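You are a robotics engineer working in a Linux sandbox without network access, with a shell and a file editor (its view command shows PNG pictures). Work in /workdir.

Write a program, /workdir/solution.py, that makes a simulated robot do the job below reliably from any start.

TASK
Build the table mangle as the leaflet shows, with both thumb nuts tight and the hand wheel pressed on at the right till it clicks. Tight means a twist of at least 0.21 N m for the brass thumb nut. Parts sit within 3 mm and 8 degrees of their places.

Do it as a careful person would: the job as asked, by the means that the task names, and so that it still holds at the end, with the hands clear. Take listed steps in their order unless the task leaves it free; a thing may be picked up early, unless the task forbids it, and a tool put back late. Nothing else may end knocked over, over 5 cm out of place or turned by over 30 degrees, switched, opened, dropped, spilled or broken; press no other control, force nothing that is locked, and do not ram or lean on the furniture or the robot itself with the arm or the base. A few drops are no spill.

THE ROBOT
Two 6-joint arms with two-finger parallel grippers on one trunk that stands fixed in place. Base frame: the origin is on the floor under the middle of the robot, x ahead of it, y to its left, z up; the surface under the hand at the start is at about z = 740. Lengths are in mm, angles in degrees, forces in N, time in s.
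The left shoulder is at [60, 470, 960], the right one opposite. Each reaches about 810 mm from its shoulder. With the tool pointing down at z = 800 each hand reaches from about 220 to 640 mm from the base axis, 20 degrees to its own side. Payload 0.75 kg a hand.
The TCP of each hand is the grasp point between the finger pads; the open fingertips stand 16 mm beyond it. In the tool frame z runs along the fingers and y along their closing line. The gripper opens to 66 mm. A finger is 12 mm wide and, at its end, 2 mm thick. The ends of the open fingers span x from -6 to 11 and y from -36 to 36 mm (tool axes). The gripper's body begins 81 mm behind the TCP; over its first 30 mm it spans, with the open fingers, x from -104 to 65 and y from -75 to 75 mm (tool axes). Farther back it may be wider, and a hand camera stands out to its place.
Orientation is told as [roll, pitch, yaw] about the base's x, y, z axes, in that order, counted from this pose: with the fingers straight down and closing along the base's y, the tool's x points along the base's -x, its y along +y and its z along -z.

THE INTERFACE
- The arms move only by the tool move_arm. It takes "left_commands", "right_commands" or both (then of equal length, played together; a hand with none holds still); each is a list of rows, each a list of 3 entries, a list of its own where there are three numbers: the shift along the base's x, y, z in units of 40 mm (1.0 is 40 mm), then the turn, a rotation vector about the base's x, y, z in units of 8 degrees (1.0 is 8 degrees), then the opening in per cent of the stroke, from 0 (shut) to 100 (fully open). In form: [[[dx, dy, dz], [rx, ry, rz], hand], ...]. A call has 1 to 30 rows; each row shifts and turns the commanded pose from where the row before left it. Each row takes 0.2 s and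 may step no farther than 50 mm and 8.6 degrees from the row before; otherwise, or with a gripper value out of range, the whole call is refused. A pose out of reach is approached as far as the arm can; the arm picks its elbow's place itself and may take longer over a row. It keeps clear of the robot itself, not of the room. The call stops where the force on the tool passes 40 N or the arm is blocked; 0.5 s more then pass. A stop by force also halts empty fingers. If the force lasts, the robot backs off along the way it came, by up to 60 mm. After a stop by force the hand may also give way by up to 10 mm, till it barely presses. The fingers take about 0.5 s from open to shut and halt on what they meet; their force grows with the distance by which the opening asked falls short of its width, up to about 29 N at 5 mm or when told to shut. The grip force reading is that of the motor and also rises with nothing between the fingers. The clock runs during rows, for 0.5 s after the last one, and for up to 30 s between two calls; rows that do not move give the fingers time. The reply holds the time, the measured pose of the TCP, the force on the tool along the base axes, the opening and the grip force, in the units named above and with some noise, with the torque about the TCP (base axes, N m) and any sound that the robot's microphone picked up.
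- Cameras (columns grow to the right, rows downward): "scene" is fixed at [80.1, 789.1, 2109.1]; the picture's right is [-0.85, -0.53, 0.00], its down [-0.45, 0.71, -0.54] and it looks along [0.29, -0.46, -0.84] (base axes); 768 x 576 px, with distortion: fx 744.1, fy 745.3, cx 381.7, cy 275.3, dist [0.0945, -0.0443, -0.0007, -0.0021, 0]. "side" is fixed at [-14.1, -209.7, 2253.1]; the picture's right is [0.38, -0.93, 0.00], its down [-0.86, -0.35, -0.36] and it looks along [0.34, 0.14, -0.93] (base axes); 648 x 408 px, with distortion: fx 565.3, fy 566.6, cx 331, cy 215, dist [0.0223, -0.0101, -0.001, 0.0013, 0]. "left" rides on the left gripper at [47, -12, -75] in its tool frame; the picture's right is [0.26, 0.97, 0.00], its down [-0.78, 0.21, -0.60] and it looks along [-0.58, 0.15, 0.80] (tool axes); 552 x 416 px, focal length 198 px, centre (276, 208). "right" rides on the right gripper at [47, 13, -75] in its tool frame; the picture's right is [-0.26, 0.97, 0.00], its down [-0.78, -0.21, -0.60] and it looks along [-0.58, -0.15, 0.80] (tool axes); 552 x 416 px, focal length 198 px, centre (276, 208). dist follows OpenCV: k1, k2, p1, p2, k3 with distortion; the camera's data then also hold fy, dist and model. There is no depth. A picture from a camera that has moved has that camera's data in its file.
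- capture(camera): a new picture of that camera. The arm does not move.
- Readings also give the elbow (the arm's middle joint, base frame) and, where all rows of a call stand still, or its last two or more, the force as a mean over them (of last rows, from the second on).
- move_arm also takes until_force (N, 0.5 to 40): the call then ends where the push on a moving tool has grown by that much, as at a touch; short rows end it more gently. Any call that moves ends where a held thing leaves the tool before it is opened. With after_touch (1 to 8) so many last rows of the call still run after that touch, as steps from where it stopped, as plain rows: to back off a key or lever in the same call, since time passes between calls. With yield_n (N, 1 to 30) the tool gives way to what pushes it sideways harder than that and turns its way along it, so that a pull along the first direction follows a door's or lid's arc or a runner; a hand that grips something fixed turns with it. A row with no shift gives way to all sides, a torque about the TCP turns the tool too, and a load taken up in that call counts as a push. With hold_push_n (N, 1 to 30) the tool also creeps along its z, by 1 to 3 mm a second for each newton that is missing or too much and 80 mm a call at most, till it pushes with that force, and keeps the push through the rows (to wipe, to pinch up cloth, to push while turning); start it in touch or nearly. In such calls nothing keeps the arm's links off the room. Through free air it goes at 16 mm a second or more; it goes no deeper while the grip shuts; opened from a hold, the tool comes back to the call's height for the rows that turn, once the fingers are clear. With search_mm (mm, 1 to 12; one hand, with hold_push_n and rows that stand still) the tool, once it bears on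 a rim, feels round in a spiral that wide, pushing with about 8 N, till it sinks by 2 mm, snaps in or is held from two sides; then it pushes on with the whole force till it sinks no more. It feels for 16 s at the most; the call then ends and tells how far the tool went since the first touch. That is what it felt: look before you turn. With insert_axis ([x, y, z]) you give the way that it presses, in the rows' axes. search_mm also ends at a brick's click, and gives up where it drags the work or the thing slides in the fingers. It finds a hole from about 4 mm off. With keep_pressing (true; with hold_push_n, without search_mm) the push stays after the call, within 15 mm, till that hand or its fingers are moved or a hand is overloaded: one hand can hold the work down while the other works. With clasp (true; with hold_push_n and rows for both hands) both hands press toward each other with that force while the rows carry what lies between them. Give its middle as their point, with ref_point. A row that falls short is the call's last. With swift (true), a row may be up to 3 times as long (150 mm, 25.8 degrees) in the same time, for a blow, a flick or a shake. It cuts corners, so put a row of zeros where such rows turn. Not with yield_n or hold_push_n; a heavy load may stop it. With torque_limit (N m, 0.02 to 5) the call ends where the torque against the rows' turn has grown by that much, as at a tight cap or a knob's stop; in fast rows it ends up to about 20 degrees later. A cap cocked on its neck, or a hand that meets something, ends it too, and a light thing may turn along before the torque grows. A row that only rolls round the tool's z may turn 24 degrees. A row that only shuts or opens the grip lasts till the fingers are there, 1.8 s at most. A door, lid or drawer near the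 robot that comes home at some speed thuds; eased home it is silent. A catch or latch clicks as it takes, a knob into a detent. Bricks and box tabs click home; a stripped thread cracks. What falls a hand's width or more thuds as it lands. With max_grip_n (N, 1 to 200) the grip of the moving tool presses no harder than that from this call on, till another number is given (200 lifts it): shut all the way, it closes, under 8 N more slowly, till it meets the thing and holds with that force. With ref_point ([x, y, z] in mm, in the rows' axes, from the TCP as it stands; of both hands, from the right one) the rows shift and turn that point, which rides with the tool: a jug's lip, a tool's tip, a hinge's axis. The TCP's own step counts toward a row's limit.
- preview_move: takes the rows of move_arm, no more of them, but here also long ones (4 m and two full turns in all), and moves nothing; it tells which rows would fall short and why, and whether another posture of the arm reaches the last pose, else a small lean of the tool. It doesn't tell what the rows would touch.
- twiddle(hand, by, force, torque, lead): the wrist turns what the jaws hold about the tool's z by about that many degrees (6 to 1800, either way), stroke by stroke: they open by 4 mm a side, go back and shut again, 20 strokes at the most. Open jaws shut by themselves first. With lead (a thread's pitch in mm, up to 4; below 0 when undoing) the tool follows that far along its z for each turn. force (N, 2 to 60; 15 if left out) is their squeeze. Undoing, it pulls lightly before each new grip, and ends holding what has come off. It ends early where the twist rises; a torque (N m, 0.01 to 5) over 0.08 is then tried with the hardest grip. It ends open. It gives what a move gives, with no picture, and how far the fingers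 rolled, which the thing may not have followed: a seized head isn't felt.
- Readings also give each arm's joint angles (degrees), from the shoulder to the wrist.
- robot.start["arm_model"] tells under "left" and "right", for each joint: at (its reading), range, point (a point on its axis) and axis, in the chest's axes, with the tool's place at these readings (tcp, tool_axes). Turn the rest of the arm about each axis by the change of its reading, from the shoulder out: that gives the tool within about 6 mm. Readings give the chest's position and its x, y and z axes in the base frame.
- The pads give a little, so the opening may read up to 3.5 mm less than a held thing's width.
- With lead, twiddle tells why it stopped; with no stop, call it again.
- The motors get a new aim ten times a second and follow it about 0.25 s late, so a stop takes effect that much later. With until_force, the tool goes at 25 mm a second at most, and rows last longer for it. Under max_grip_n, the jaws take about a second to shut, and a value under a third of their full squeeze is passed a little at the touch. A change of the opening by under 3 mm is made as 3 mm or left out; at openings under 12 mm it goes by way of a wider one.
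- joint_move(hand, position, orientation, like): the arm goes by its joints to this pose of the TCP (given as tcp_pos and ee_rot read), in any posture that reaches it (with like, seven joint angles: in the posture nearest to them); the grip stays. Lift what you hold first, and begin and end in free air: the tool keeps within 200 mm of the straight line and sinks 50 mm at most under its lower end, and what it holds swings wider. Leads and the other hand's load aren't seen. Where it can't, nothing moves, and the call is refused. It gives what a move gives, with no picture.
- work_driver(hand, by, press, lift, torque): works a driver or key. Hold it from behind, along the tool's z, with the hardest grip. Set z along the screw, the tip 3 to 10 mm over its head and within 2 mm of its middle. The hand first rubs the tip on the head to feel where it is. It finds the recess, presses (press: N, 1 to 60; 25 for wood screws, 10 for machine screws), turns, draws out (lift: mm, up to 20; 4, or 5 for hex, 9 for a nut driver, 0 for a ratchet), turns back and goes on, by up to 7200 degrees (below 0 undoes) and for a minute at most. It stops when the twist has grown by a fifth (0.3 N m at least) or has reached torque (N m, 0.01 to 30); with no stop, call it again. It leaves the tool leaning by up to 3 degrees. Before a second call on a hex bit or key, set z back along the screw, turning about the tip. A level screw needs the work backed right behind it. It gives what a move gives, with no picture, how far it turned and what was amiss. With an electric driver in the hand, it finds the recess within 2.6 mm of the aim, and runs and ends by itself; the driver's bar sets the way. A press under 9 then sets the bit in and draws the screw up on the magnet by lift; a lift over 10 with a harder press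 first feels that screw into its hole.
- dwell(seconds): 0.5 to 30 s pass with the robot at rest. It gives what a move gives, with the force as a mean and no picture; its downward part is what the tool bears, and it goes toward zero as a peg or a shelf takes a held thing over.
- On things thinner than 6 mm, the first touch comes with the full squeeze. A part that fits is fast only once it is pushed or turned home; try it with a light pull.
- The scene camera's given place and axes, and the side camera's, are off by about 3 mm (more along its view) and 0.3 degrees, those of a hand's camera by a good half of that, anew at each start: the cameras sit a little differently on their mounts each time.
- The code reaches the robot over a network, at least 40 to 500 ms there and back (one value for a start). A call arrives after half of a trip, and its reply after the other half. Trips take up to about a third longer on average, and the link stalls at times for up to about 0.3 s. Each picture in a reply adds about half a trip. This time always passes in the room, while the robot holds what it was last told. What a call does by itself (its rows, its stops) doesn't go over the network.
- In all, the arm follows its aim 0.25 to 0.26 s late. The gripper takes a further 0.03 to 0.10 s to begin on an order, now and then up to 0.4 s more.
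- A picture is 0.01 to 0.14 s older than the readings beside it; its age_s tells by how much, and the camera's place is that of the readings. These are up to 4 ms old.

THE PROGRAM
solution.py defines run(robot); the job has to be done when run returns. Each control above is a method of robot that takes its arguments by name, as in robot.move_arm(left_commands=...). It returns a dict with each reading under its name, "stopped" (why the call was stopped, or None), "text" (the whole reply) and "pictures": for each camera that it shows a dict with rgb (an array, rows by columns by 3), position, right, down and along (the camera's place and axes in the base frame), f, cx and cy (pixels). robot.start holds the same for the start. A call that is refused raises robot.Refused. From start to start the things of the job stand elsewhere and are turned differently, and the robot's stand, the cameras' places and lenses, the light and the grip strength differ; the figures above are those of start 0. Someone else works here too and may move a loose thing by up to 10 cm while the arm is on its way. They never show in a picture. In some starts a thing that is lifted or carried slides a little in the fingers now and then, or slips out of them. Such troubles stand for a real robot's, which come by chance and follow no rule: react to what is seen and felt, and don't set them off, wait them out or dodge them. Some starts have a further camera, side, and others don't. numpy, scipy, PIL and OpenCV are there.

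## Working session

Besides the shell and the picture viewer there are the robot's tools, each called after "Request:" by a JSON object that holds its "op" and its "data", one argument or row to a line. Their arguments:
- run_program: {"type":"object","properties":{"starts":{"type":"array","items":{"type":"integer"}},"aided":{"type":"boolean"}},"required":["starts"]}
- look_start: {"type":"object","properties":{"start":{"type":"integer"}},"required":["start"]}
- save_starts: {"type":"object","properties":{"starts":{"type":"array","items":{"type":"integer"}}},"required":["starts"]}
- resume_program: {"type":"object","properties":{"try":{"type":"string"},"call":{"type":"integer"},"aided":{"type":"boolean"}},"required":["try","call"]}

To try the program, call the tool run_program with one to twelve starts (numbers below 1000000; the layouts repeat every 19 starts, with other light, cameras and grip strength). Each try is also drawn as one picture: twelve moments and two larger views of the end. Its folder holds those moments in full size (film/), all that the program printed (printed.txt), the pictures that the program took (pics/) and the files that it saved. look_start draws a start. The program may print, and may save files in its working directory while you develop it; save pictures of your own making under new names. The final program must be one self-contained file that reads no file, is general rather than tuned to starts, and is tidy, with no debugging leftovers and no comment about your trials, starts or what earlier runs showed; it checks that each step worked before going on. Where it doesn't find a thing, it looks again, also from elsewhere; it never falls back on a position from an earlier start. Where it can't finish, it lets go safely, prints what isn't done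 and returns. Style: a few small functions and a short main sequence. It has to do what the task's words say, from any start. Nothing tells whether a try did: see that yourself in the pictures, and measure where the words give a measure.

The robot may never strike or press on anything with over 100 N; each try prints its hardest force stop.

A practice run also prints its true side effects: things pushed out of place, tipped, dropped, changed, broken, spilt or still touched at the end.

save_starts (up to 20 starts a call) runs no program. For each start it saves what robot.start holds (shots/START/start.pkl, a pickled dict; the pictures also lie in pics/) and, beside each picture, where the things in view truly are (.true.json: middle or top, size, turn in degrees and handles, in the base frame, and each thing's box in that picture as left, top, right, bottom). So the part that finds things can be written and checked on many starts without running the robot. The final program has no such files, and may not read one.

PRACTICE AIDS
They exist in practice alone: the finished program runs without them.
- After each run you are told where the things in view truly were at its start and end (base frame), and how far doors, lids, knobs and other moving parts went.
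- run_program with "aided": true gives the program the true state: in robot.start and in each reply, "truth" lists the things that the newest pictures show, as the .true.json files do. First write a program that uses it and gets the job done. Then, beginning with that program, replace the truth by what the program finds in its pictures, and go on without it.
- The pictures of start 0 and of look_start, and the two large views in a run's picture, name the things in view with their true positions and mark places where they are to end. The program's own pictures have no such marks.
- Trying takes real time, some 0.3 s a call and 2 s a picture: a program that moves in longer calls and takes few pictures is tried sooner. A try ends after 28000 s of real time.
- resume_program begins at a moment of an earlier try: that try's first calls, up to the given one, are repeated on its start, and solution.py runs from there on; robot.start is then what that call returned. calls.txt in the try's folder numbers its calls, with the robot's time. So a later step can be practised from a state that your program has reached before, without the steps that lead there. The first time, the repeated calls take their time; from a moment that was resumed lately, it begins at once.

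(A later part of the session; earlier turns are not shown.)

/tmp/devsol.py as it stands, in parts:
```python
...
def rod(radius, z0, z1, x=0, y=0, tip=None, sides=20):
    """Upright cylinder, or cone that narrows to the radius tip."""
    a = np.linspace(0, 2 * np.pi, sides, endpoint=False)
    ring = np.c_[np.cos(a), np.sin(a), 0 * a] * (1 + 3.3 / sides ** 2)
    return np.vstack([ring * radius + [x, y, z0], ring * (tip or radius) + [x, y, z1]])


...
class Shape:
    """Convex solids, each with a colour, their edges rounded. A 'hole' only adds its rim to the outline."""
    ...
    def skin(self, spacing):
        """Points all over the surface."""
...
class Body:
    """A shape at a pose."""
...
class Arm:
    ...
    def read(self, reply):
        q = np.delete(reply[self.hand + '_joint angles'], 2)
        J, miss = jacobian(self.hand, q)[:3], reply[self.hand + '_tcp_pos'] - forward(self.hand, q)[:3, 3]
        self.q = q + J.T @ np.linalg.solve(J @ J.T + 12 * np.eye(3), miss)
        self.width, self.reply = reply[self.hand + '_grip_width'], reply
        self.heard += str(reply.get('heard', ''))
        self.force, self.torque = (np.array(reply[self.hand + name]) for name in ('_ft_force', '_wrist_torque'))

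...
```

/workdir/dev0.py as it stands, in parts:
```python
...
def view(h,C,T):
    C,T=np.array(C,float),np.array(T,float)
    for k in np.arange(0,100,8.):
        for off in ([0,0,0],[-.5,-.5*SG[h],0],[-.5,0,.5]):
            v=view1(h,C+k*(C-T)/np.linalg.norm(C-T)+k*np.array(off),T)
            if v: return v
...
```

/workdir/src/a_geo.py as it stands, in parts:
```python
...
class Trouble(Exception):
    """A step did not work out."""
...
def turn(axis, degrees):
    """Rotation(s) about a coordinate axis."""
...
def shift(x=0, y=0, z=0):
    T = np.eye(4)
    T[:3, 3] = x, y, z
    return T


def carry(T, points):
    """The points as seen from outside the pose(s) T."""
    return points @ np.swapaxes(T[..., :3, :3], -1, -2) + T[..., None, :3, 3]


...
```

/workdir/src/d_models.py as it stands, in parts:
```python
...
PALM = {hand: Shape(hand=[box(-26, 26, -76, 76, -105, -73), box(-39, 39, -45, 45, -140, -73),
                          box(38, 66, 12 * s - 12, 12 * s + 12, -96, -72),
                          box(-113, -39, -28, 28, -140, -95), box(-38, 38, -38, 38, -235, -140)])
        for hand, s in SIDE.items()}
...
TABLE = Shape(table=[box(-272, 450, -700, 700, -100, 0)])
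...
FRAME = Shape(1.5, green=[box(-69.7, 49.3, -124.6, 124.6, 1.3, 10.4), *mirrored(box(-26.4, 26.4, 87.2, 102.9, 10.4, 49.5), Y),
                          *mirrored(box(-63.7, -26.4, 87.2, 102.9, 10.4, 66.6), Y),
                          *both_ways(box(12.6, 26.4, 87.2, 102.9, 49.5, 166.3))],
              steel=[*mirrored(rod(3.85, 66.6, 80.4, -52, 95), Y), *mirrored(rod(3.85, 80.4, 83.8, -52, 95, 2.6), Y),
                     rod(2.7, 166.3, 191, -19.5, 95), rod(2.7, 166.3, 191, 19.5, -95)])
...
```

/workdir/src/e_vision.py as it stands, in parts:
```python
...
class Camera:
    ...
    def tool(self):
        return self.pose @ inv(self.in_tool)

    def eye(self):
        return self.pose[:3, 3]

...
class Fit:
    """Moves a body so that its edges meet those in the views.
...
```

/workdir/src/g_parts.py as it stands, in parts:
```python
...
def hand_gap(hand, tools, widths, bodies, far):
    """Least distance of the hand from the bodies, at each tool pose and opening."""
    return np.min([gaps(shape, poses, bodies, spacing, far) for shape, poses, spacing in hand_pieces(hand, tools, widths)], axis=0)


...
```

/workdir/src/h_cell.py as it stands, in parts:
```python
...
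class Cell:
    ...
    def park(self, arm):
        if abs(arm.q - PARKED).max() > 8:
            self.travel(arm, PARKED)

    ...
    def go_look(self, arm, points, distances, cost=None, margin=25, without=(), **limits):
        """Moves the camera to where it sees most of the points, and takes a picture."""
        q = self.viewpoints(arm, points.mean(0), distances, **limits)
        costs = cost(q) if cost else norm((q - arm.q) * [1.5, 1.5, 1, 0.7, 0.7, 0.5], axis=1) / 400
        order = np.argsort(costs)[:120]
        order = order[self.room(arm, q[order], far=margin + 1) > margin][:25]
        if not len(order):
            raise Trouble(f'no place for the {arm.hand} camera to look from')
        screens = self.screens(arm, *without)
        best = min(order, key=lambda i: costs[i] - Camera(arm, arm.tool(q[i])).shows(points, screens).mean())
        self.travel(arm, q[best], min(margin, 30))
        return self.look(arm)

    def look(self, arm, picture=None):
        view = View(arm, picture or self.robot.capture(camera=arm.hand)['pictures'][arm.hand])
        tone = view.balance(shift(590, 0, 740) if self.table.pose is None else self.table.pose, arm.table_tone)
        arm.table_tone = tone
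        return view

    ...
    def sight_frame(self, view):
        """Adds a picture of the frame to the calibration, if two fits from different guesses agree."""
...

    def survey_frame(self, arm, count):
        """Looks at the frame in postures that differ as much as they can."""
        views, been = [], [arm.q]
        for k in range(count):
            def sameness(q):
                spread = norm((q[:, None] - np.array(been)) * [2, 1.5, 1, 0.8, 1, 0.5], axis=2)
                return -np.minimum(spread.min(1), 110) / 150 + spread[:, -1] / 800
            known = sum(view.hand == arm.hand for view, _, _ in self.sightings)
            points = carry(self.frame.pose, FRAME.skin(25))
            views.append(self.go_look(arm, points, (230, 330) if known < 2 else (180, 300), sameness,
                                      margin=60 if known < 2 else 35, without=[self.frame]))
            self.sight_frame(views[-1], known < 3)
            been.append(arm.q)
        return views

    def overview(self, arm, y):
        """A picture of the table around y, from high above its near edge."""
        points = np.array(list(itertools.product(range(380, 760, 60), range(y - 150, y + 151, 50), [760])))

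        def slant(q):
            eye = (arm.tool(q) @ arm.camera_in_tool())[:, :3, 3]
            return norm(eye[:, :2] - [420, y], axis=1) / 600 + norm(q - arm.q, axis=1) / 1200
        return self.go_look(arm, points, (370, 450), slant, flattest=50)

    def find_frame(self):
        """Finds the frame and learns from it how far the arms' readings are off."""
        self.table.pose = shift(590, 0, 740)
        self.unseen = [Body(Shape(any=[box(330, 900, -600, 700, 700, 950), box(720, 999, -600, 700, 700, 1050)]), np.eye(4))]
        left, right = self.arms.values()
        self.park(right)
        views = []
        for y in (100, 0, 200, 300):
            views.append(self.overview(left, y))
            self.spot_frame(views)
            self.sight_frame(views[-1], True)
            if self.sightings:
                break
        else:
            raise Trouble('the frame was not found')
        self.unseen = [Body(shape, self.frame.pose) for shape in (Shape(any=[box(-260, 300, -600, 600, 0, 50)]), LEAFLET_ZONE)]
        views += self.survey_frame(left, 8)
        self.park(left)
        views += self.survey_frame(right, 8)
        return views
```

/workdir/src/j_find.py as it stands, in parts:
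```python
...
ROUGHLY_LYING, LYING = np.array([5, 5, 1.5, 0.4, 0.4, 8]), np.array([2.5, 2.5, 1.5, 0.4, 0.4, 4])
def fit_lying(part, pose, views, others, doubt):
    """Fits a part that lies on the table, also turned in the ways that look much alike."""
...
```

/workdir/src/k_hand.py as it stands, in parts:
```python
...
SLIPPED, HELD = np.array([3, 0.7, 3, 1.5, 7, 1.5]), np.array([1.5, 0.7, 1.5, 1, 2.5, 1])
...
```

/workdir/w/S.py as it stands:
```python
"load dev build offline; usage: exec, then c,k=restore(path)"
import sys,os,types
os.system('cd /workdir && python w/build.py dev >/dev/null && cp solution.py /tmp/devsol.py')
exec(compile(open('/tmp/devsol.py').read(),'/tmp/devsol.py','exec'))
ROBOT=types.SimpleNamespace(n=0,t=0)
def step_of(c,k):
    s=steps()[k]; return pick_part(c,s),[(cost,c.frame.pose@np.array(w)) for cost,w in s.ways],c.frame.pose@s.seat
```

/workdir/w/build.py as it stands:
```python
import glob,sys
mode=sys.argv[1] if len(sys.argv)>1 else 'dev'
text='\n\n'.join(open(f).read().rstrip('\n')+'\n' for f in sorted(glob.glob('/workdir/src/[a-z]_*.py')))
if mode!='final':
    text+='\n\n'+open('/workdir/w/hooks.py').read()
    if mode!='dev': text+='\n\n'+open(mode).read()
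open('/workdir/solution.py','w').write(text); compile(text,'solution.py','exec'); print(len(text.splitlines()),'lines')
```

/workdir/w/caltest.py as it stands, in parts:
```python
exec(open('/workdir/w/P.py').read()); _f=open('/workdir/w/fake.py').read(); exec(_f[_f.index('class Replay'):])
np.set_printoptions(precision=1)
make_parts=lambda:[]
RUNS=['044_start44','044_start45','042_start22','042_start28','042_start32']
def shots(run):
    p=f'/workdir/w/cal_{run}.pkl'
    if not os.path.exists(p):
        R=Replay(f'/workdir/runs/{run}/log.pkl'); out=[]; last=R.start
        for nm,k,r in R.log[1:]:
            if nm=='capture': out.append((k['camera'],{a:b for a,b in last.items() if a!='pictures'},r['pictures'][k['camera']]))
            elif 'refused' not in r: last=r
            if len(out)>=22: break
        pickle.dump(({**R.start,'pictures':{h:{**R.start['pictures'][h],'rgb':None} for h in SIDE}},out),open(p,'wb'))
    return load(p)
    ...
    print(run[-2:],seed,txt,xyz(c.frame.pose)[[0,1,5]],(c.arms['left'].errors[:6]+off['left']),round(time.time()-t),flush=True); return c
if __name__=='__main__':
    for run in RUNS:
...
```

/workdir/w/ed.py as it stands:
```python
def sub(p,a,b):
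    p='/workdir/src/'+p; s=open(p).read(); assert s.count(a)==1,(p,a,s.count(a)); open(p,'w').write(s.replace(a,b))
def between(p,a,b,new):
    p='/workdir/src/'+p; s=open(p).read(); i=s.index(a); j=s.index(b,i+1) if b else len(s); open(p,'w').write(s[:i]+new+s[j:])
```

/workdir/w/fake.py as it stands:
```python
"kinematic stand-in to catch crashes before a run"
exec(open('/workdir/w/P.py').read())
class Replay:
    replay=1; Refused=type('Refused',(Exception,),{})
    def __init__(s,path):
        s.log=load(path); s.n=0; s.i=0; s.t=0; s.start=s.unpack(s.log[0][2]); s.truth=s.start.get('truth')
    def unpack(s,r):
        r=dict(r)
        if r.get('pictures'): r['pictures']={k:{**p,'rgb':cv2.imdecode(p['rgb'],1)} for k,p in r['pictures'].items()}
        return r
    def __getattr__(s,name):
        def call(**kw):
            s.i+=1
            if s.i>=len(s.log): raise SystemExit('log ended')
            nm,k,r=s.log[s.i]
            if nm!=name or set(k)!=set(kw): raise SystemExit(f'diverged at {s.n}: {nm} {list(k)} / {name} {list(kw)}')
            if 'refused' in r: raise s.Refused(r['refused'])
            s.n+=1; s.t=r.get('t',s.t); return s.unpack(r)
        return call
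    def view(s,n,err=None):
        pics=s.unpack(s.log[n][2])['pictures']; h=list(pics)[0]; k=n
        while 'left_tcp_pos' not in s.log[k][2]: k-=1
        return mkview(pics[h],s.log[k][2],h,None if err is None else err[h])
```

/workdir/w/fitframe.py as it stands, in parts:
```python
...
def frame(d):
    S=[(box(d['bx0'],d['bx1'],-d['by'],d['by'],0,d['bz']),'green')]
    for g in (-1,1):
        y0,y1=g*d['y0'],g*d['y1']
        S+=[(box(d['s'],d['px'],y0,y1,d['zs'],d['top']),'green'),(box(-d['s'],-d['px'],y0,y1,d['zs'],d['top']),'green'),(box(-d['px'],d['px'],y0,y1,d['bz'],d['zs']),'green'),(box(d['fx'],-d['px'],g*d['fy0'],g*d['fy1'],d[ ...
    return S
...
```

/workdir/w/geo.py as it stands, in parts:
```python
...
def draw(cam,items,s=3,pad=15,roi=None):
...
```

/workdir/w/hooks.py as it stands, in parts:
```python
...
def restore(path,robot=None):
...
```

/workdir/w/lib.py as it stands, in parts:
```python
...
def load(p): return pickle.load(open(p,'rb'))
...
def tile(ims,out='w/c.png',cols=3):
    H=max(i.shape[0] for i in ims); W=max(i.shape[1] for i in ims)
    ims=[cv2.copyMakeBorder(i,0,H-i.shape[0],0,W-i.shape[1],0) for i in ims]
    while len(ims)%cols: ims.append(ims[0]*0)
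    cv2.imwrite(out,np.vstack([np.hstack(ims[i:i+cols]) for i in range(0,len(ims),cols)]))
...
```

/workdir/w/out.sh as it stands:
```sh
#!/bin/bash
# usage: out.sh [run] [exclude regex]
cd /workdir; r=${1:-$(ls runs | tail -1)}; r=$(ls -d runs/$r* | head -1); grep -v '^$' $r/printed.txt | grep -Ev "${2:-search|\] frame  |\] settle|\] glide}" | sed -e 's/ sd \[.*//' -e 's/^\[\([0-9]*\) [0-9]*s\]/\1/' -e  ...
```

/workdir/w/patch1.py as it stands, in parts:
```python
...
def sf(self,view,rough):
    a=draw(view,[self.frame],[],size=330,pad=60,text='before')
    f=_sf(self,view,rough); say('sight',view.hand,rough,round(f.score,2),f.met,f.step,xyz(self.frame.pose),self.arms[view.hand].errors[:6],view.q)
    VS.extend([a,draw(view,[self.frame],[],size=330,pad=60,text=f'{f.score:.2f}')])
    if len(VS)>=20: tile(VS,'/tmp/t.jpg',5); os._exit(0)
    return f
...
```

```bash
cd /workdir && cat > /tmp/e.py <<'EOF'
exec(open('/workdir/w/ed.py').read())
between('h_cell.py',"    def survey_frame","    def overview",'''    def survey_frame(self, arm):
        """Looks at the frame in postures that differ as much as they can; from afar till the arm's errors are known."""
        points, been = carry(self.frame.pose, FRAME.skin(25)), [arm.q]

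        def sameness(q):
            spread = norm((q[:, None] - np.array(been)) * [2, 1.5, 1, 0.8, 1, 0.5], axis=2)
            return -np.minimum(spread.min(1), 110) / 150 + spread[:, -1] / 800

        for _ in range(16):
            known = sum(view.hand == arm.hand for view, _, _ in self.sightings)
            if known > 8:
                return
            margin = max(35, 80 - 13 * known)
            self.sight_frame(self.go_look(arm, points, (130 + 1.5 * margin, 270 + margin), sameness, margin, [self.frame]))
            been.append(arm.q)
        raise Trouble(f'the {arm.hand} camera does not show the frame clearly')

''')
sub('h_cell.py',"self.sight_frame(views[-1], True)","self.sight_frame(views[-1])")
sub('h_cell.py',"""        views += self.survey_frame(left, 8)
        self.park(left)
        views += self.survey_frame(right, 8)
        return views
""","""        self.survey_frame(left)
        self.park(left)
        self.survey_frame(right)
""")
sub('h_cell.py',"min(margin, 30))","min(margin, 15 + margin / 2))")
EOF
python /tmp/e.py; w/out.sh 042_start32 'search|\] settle|\] glide' 130 | sed -n '/===== 7/,/===== 8/p' | head -62
```

```text
401 ===== 7 buffer -1
401 take:r c1.1 w22 t54 az15v L20 z-2
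411 loose buffer right 0.66 75 [ 0.7 -0.3 1.4 -0. 0.1 3.5]
414 loose buffer right 0.55 61 [-0.5 -0.2 0.1 0. -0. -1. ]
416 width 20.1 21.6 8.4 [-1.2 0.8 -0.9 -0.2 0.3 0.2]
418 held buffer right 0.50 27 [ 0.3 -0.5 -1.5 1. 2.8 -1.1]
418 put:r c3.7 w22 t57 az6v L9 z141
424 held buffer right 0.60 56 [-0.1 -0. -1.1 -0.6 0.2 0.8]
424 frame right 0.43 37 [ 0. 0.3 0.9 0.1 -0. 0. ]
426 held buffer right 0.41 21 [ 0.4 -0.1 0.9 -0.1 0.1 0.2]
426 frame right 0.49 25 [ 0.4 0.7 -1. 0.2 0. 0.1]
430 approach [ 0.6 2.8 9. 0.2 -0.8 0.4] [0. 0. 0.]
434 approach [ 0.9 0.1 8.3 0.2 -1.2 0.3] [-0.4 -2. -3. ]
435 slide 23.3 20.8 [ 1. 1.9 23.3 -0.1 -0.7 0.6] [ 4.3 1. -5.2]
436 slide 23.1 18.3 [ 0.4 1.3 23.1 -0.1 -0.5 0.3] [ 2.9 -0.2 -4.5]
437 slide 22.7 15.8 [ 0.5 1.5 22.7 -0.2 -0.9 0.4] [0.9 0.6 0.3]
438 slide 22.7 13.3 [ 0.5 1.6 22.7 -0.1 -1. 0.4] [-1.1 -1.7 -0.6]
439 slide 22.7 10.8 [ 0.5 1.7 22.7 0.1 -1. 0.3] [-3.4 -5. 0.2]
440 slide 22.7 8.3 [ 0.6 1.7 22.7 0.4 -1.1 0.1] [-0.9 -1.6 0.2]
441 slide 22.5 5.8 [ 0.5 1.9 22.5 0.5 -1.2 0.1] [-1.2 -2.5 1. ]
442 slide 22.1 3.3 [ 0.9 2.4 22.1 0.5 -1.3 0.1] [-3.4 -3.2 2.1]
443 slide 15.4 0.8 [ 0.5 2.1 15.4 0.4 -1. 0.1] [ 3.9 0.7 -5.5]
444 slide 12.7 -1.7 [ 0.8 2.5 12.7 0.7 -1.1 0. ] [-1.3 -2.8 1.7]
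445 slide 12.8 -4.2 [ 0.9 2.6 12.8 0.6 -1.2 0. ] [-4.8 -4.5 1.7]
446 slide 12.7 -6.7 [ 1. 2.6 12.7 0.7 -1.3 -0.1] [-5.2 -4.8 3.6]
447 slide 12.4 -9.2 [ 1.4 2.9 12.4 1. -1.5 -0.1] [-6.3 -5.3 5.2]
448 slide 9.7 -11.7 [ 2.5 2.8 9.7 1.2 -1.6 0.1] [-1.5 -2. 2.6]
449 slide 9.5 -14.2 [ 2.6 2.7 9.5 1.1 -1.7 0.1] [-4.1 -5.6 6.9]
452 held buffer right 0.24 11 [-7.5 0.3 -1.7 0.2 -3.8 -0.3]
452 frame right 0.53 29 [ 0.1 0.2 -0.6 0.1 -0. -0. ]
456 approach [-0.2 -0.2 0.8 -0. 0.2 -0. ] [0. 0. 0.]
457 slide 9.1 10.3 [ 0.5 -0.7 9.1 -0.2 0.1 -0.1] [ 1.3 3.2 -0.1]
458 slide 6.9 7.8 [ 1. -0.3 6.9 0.1 -0. -0. ] [ 6.1 6.8 -1.6]
459 slide 6.8 5.3 [ 1.4 -0.9 6.8 0.1 -0.4 -0.2] [6.7 8.8 0.7]
460 slide 6.6 2.8 [ 2. -0.8 6.6 0. -0.5 -0. ] [-0.4 2.6 8.7]
463 held buffer right 0.20 18 [-6.6 0.8 -4.8 0.2 10.6 -0.4]
463 frame right 0.55 28 [ 0. 0.2 -0.3 0.1 0. -0.1]
467 approach [-0.6 0.5 -1.3 -0.1 -0.1 0.3] [0. 0. 0.]
468 slide 9.3 8.2 [-0.4 0.3 9.3 0.1 -0.1 0.1] [-4.3 -6.1 -0.8]
469 slide 6.6 5.7 [-0. 0.6 6.6 0. -0. -0.1] [-6.1 -6.1 0.7]
470 slide 6.6 3.2 [-0.1 0.7 6.6 -0.1 -0.2 0.2] [ 1.8 1.6 -0.6]
471 slide 6.2 0.7 [ 0.6 0.7 6.2 0. -1. -0. ] [-3.8 -3.2 9.8]
474 held buffer right 0.25 11 [-8.8 0.2 -0.6 0.4 -3.6 -0.5]
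474 frame right 0.55 29 [ 0. -0.1 0.2 -0. -0. -0. ]
478 approach [ 0.1 -0.2 0.4 -0. 0.1 0.1] [0. 0. 0.]
479 slide 10.4 9.9 [ 0.3 -0.1 10.4 0.1 -0.1 -0.1] [3.2 6.1 1.5]
480 slide 9.5 7.4 [ 0.5 -0. 9.5 0.1 -0.2 -0.1] [3.5 5.1 2. ]
481 slide 9.4 4.9 [ 0.9 0.2 9.4 0.2 -0.3 -0.1] [2.9 6.2 2. ]
482 slide 8.7 2.4 [ 1.6 0.3 8.7 0.3 -0.6 -0. ] [3.1 6.1 3.5]
483 slide 8.4 -0.1 [ 2. 0.3 8.4 0.3 -0.8 -0.1] [4.5 5.3 5.4]
484 slide 5.8 -2.6 [ 2.3 0.7 5.8 0.6 -0.9 0.1] [4.7 7. 6.3]
485 slide 5.8 -5.1 [ 2.3 0.7 5.8 0.5 -1. 0.1] [4.8 4.9 6.9]
486 slide 5.7 -7.6 [ 2.5 0.8 5.7 0.4 -1.1 -0. ] [-1.6 -0.7 9.7]
489 held buffer right 0.25 11 [-8.9 -0.2 -2.9 -0.3 -3.5 0.5]
489 frame right 0.48 25 [-0.1 0.2 0.4 0. -0.1 0.1]
493 approach [ 0.6 -0.8 0.9 -0. -0.1 -0.2] [0. 0. 0.]
497 approach [ 0. -0. 0.1 -0.1 -0.1 0. ] [-0.4 0.6 -0.6]
498 slide 8.9 10.2 [ 0.4 -1. 8.9 -0.3 0.1 0. ] [-2.6 -2.4 0.3]
499 slide 9.0 7.7 [ 0.4 -0.9 9. -0.1 0.1 -0.2] [-1.9 -0.5 0. ]
500 slide 8.1 5.2 [ 0.8 -0.2 8.1 0.2 -0.2 -0.1] [-1.3 -1.2 1.2]
501 slide 7.9 2.7 [ 1.1 -0.2 7.9 -0. -0.5 -0. ] [-3.1 -2. 3.4]
502 slide 7.8 0.2 [ 1.1 -0.1 7.8 0.1 -0.6 -0.2] [-6.3 -6.1 7.1]
```

View /workdir/runs/042_start32/sheet_7.jpg

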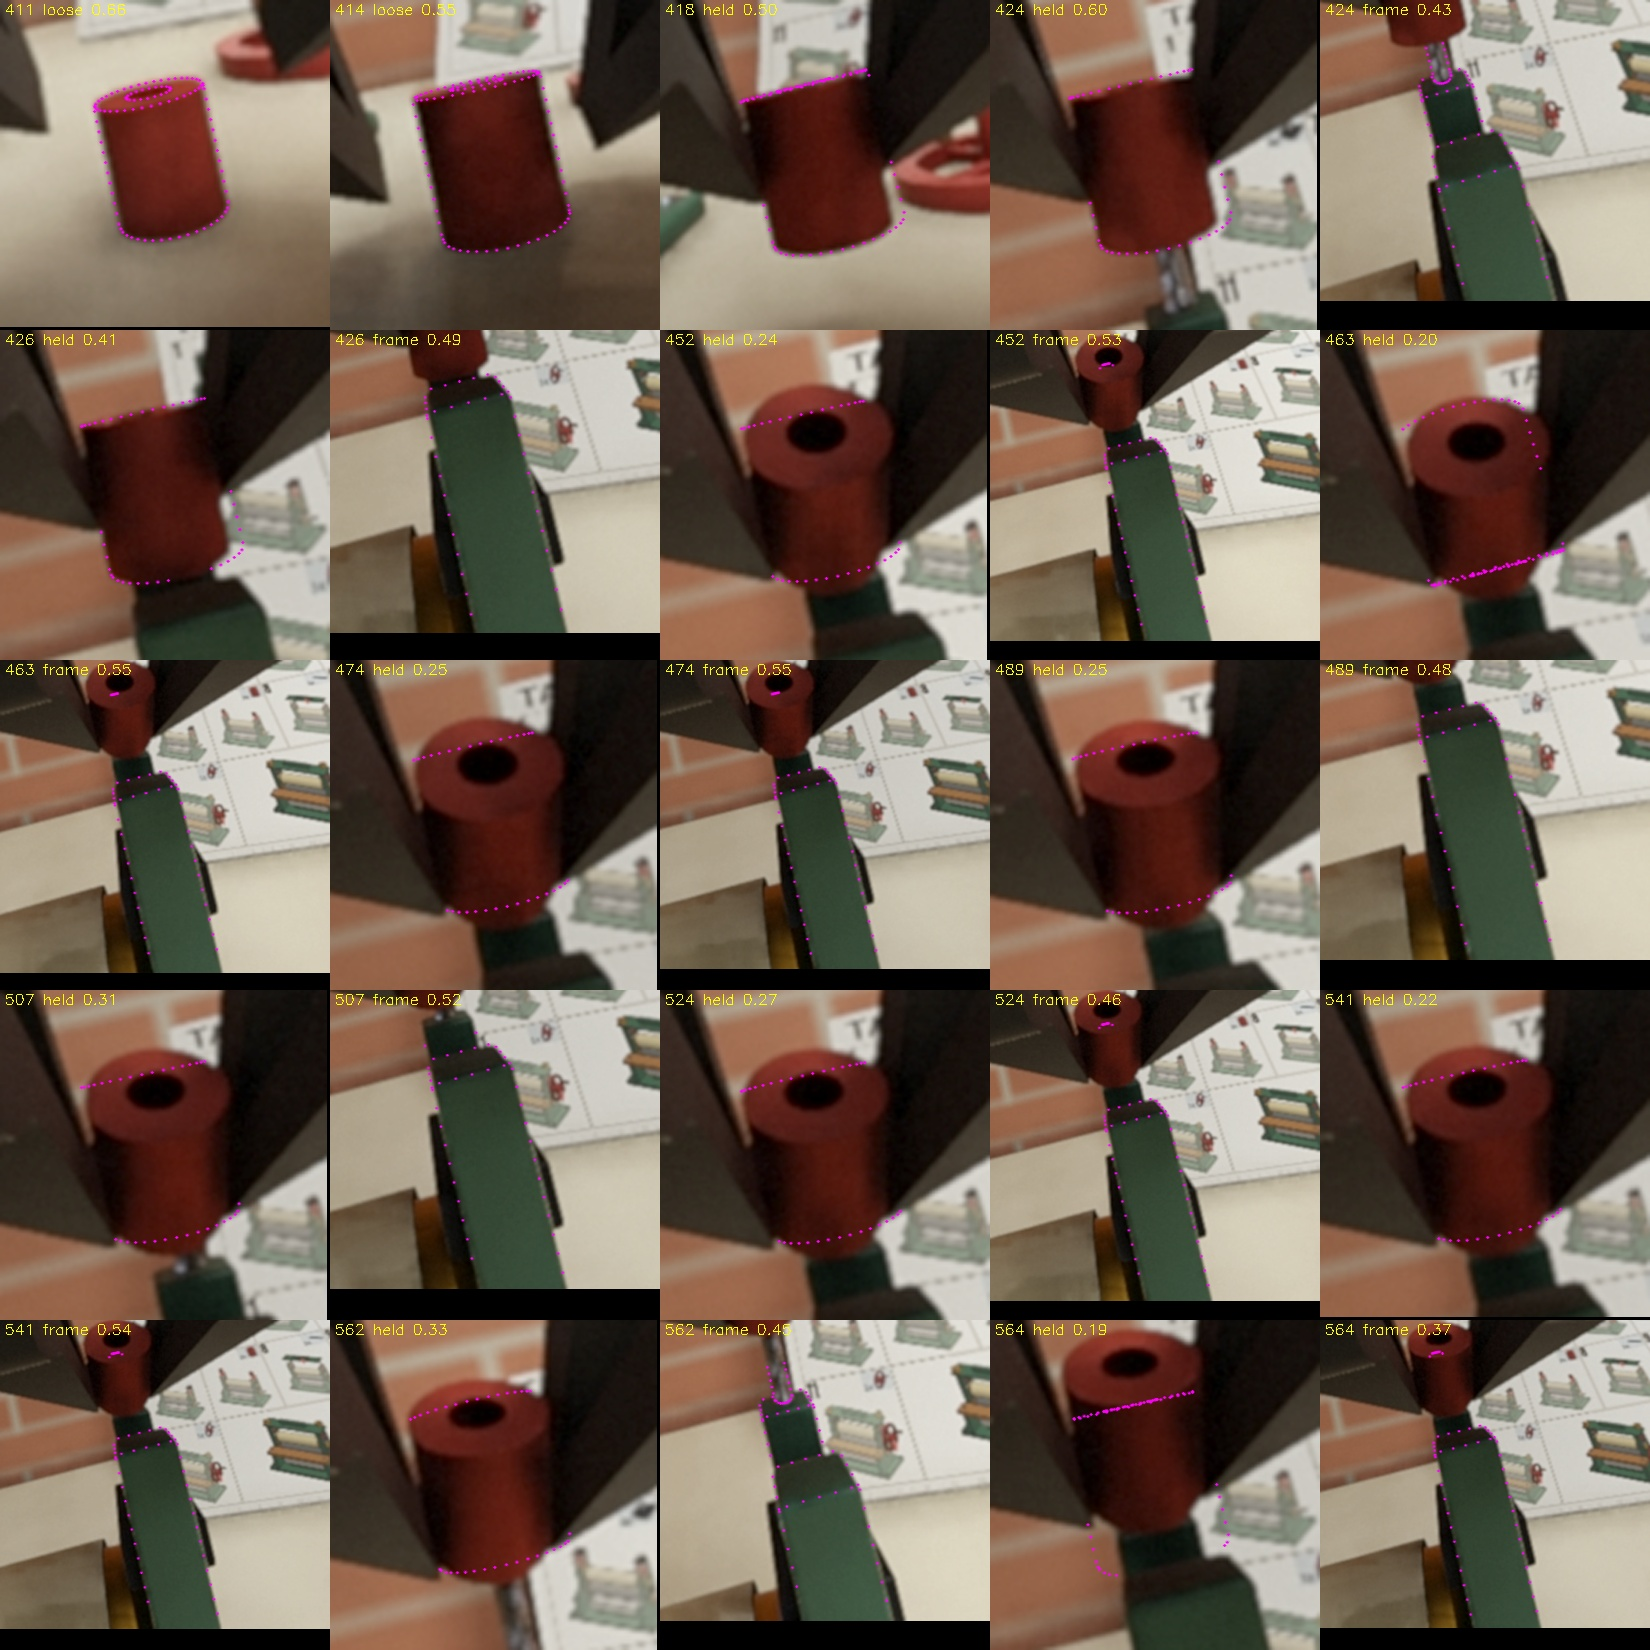

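```bash
cd /workdir && cat > w/buf.py <<'EOF'
exec(open('/workdir/w/S.py').read()); load=lambda p:pickle.load(open(p,'rb')); _f=open('/workdir/w/fake.py').read(); exec(_f[_f.index('class Replay'):])
import re
def at(R,c,n):
    "view of capture number n"
    calls=[e for e in R.log if 'refused' not in e[2]]; h=calls[n][1]['camera']; k=n
    while 'left_tcp_pos' not in calls[k][2]: k-=1
    for a in c.arms.values(): a.read(calls[k][2]); a.drift=np.eye(4)
    return c.arms[h],c.look(c.arms[h],R.unpack(calls[n][2])['pictures'][h])
def reading(R,c,n):
    calls=[e for e in R.log if 'refused' not in e[2]]
    for a in c.arms.values(): a.read(calls[n][2])
if __name__=='__main__':
  D=[]
  for run in ('042_start28','042_start32'):
    R=Replay(f'/workdir/runs/{run}/log.pkl'); txt=open(f'/workdir/runs/{run}/printed.txt').read()
    for k in (7,8):
        c,_=restore(f'/workdir/runs/{run}/snap_{k}.pkl'); part,_,_=step_of(c,k); t=txt[txt.index(f'===== {k} '):txt.index(f'===== {k+1} ')]
        N=lambda w:[int(x) for x in re.findall(r'\[(\d+) \d+s\] '+w,t)]
        for n in N('loose')[:2]:
            arm,v=at(R,c,n); part.pose=fit_lying(part,part.pose,[v],[],LYING).pose
        reading(R,c,N('width')[0]); T=inv(arm.tool())@part.pose; T[1,3]-=carry(T,np.array([[0,0,14]]))[0,1]
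        for n in N('held')[:2]:
            arm,v=at(R,c,n); D.append((v,arm.tool()@T,arm.tool())); print(run,k,n,arm.width)
    del R
  ims=[]
  for sx,sy,sz in [(1,1,1),(1,.92,1),(1.04,.92,1),(1.08,.92,1),(1.04,.92,1.04),(1,.88,1),(1.05,.88,1),(1.05,.88,1.05),(1.1,.88,1),(1.05,.84,1)]:
    S=Shape(0.5,red=[rod(10.9,0,24.4)*[sx,sy,sz]],hole=[rod(4.5,0,24.4)*[sx,sy,sz]])
    F=[Fit(Body(S,P),[v],[],HELD,T@shift(3,0,6),(3,3,2,2)) for v,P,T in D]
    print(sx,sy,sz,np.round([100*f.score for f in F]),np.mean([f.score for f in F]).round(3),np.mean([f.step[:3] for f in F],0),np.std([f.step[:3] for f in F],0))
    if (sx,sy,sz) in((1,1,1),(1.04,.92,1),(1.05,.88,1)): ims+=[draw(v,[f.body],[],size=330,pad=15) for (v,_,_),f in list(zip(D,F))[::2]]
  tile(ims,'/tmp/t.jpg',4)
EOF
python w/buf.py
```

```text
042_start28 7 454 19.2
042_start28 7 461 19.2
042_start28 8 518 20.2
042_start28 8 523 20.2
042_start32 7 418 19.9
042_start32 7 424 19.8
042_start32 8 761 20.1
042_start32 8 768 19.9
1 1 1 [52. 69. 65. 62. 63. 48. 78. 73.] 0.638 [ 0.  -0.1  0. ] [0.4 0.4 1. ]
1 0.92 1 [49. 75. 53. 42. 74. 50. 75. 67.] 0.607 [ 0.6 -0.  -1.2] [0.5 0.4 0.7]
1.04 0.92 1 [58. 72. 47. 47. 70. 61. 61. 64.] 0.599 [ 0.3  0.  -0.7] [0.4 0.3 0.6]
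1.08 0.92 1 [57. 69. 51. 38. 67. 59. 49. 66.] 0.57 [ 0.2  0.  -0.4] [0.3 0.4 0.6]
1.04 0.92 1.04 [71. 61. 54. 44. 72. 54. 62. 63.] 0.601 [-0.  -0.1  0.3] [0.4 0.4 0.8]
1 0.88 1 [55. 60. 47. 47. 59. 57. 62. 69.] 0.569 [ 0.8 -0.1 -1.5] [0.7 0.4 1.2]
1.05 0.88 1 [35. 61. 43. 49. 67. 56. 55. 54.] 0.526 [ 0.5 -0.1 -0.9] [0.4 0.3 1. ]
1.05 0.88 1.05 [52. 55. 48. 41. 42. 43. 51. 57.] 0.484 [ 0.  -0.3  0.5] [0.6 0.2 1.3]
1.1 0.88 1 [70. 49. 45. 39. 64. 59. 51. 51.] 0.535 [ 0.1 -0.1 -0.1] [0.3 0.3 1.3]
1.05 0.84 1 [46. 58. 48. 38. 54. 50. 54. 44.] 0.489 [ 0.5 -0.2 -0.8] [0.5 0.2 0.8]
```

View /tmp/t.jpg

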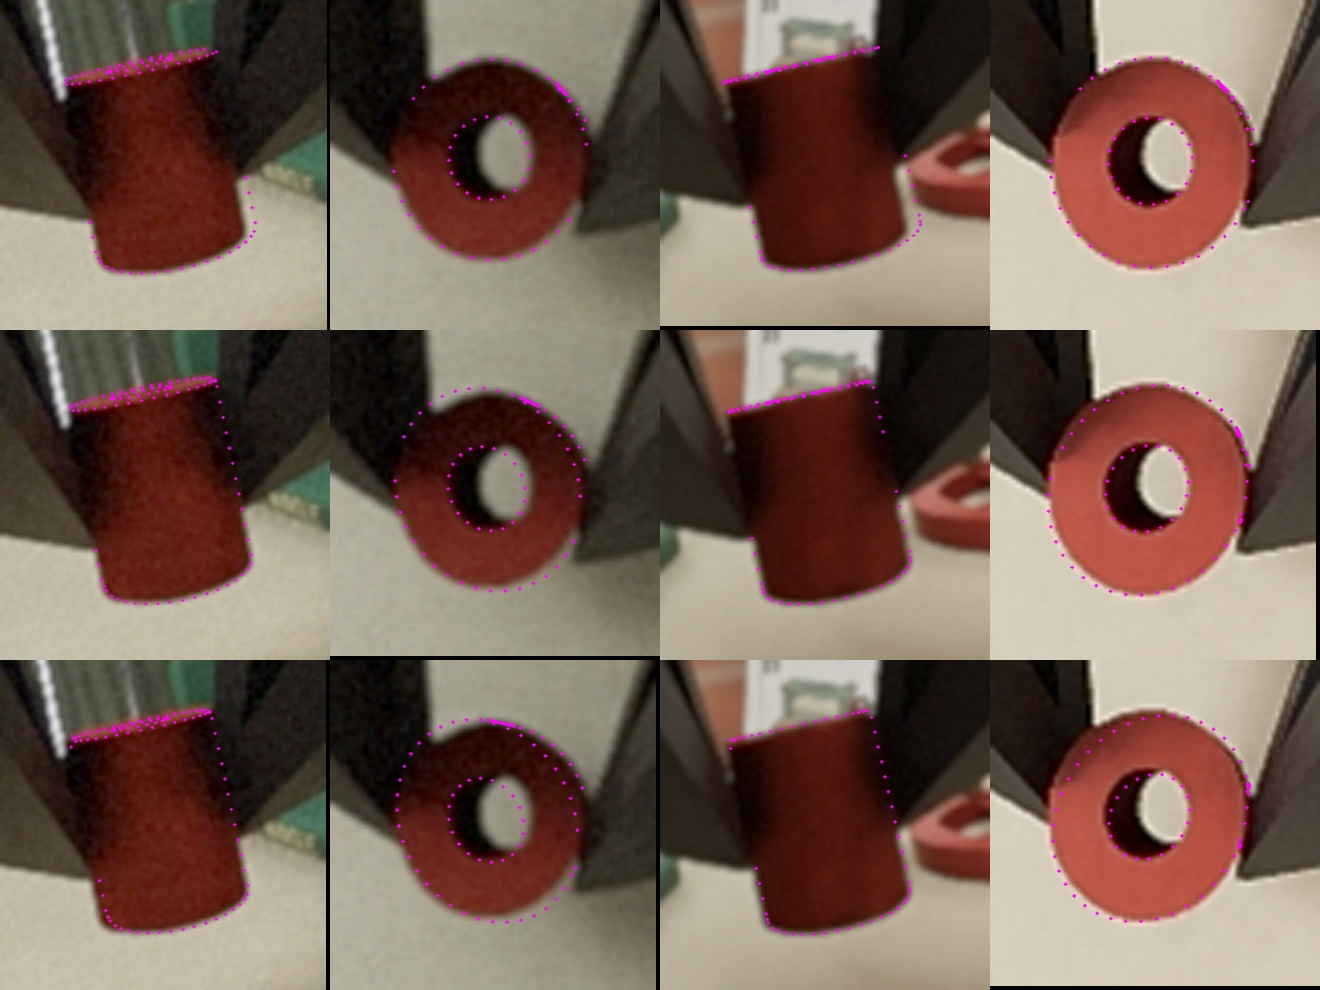

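```bash
cd /workdir && grep -n -A3 "^PALM" src/d_models.py; python - <<'EOF'
exec(open('/workdir/w/P.py').read())
print(PALM['left'].low,PALM['left'].high)
for roll in (0,180):
    T=np.array([shift(0,0,12)@turn(Y,180-t)@turn(Z,roll)@shift(-3,0,-5) for t in range(30,91,6)])
    print(roll,T[3,2,0],hand_gap('left',T,np.full(len(T),40),[Body(TABLE,np.eye(4))],30))
EOF
```

```text
7:PALM = {hand: Shape(hand=[box(-26, 26, -76, 76, -105, -73), box(-39, 39, -45, 45, -140, -73),
8-                          box(38, 66, 12 * s - 12, 12 * s + 12, -96, -72),
9-                          box(-113, -39, -28, 28, -140, -95), box(-38, 38, -38, 38, -235, -140)])
10-        for hand, s in SIDE.items()}
[[ -26.  -76. -105.]
 [ -39.  -45. -140.]
 [  38.  -24.  -96.]
 [-113.  -28. -140.]
 [ -38.  -38. -235.]] [[  26.   76.  -73.]
 [  39.   45.  -73.]
 [  66.    0.  -72.]
 [ -39.   28.  -95.]
 [  38.   38. -140.]]
0 -0.7431448254773942 [ -0.03   0.16   0.48   0.92   1.49  -4.06 -14.23 -24.12 -33.61 -42.61 -49.  ]
180 0.7431448254773942 [ -0.28  -0.13   0.15  -7.29 -23.07 -38.46 -49.75 -49.83 -49.92 -49.98 -49.92]
```

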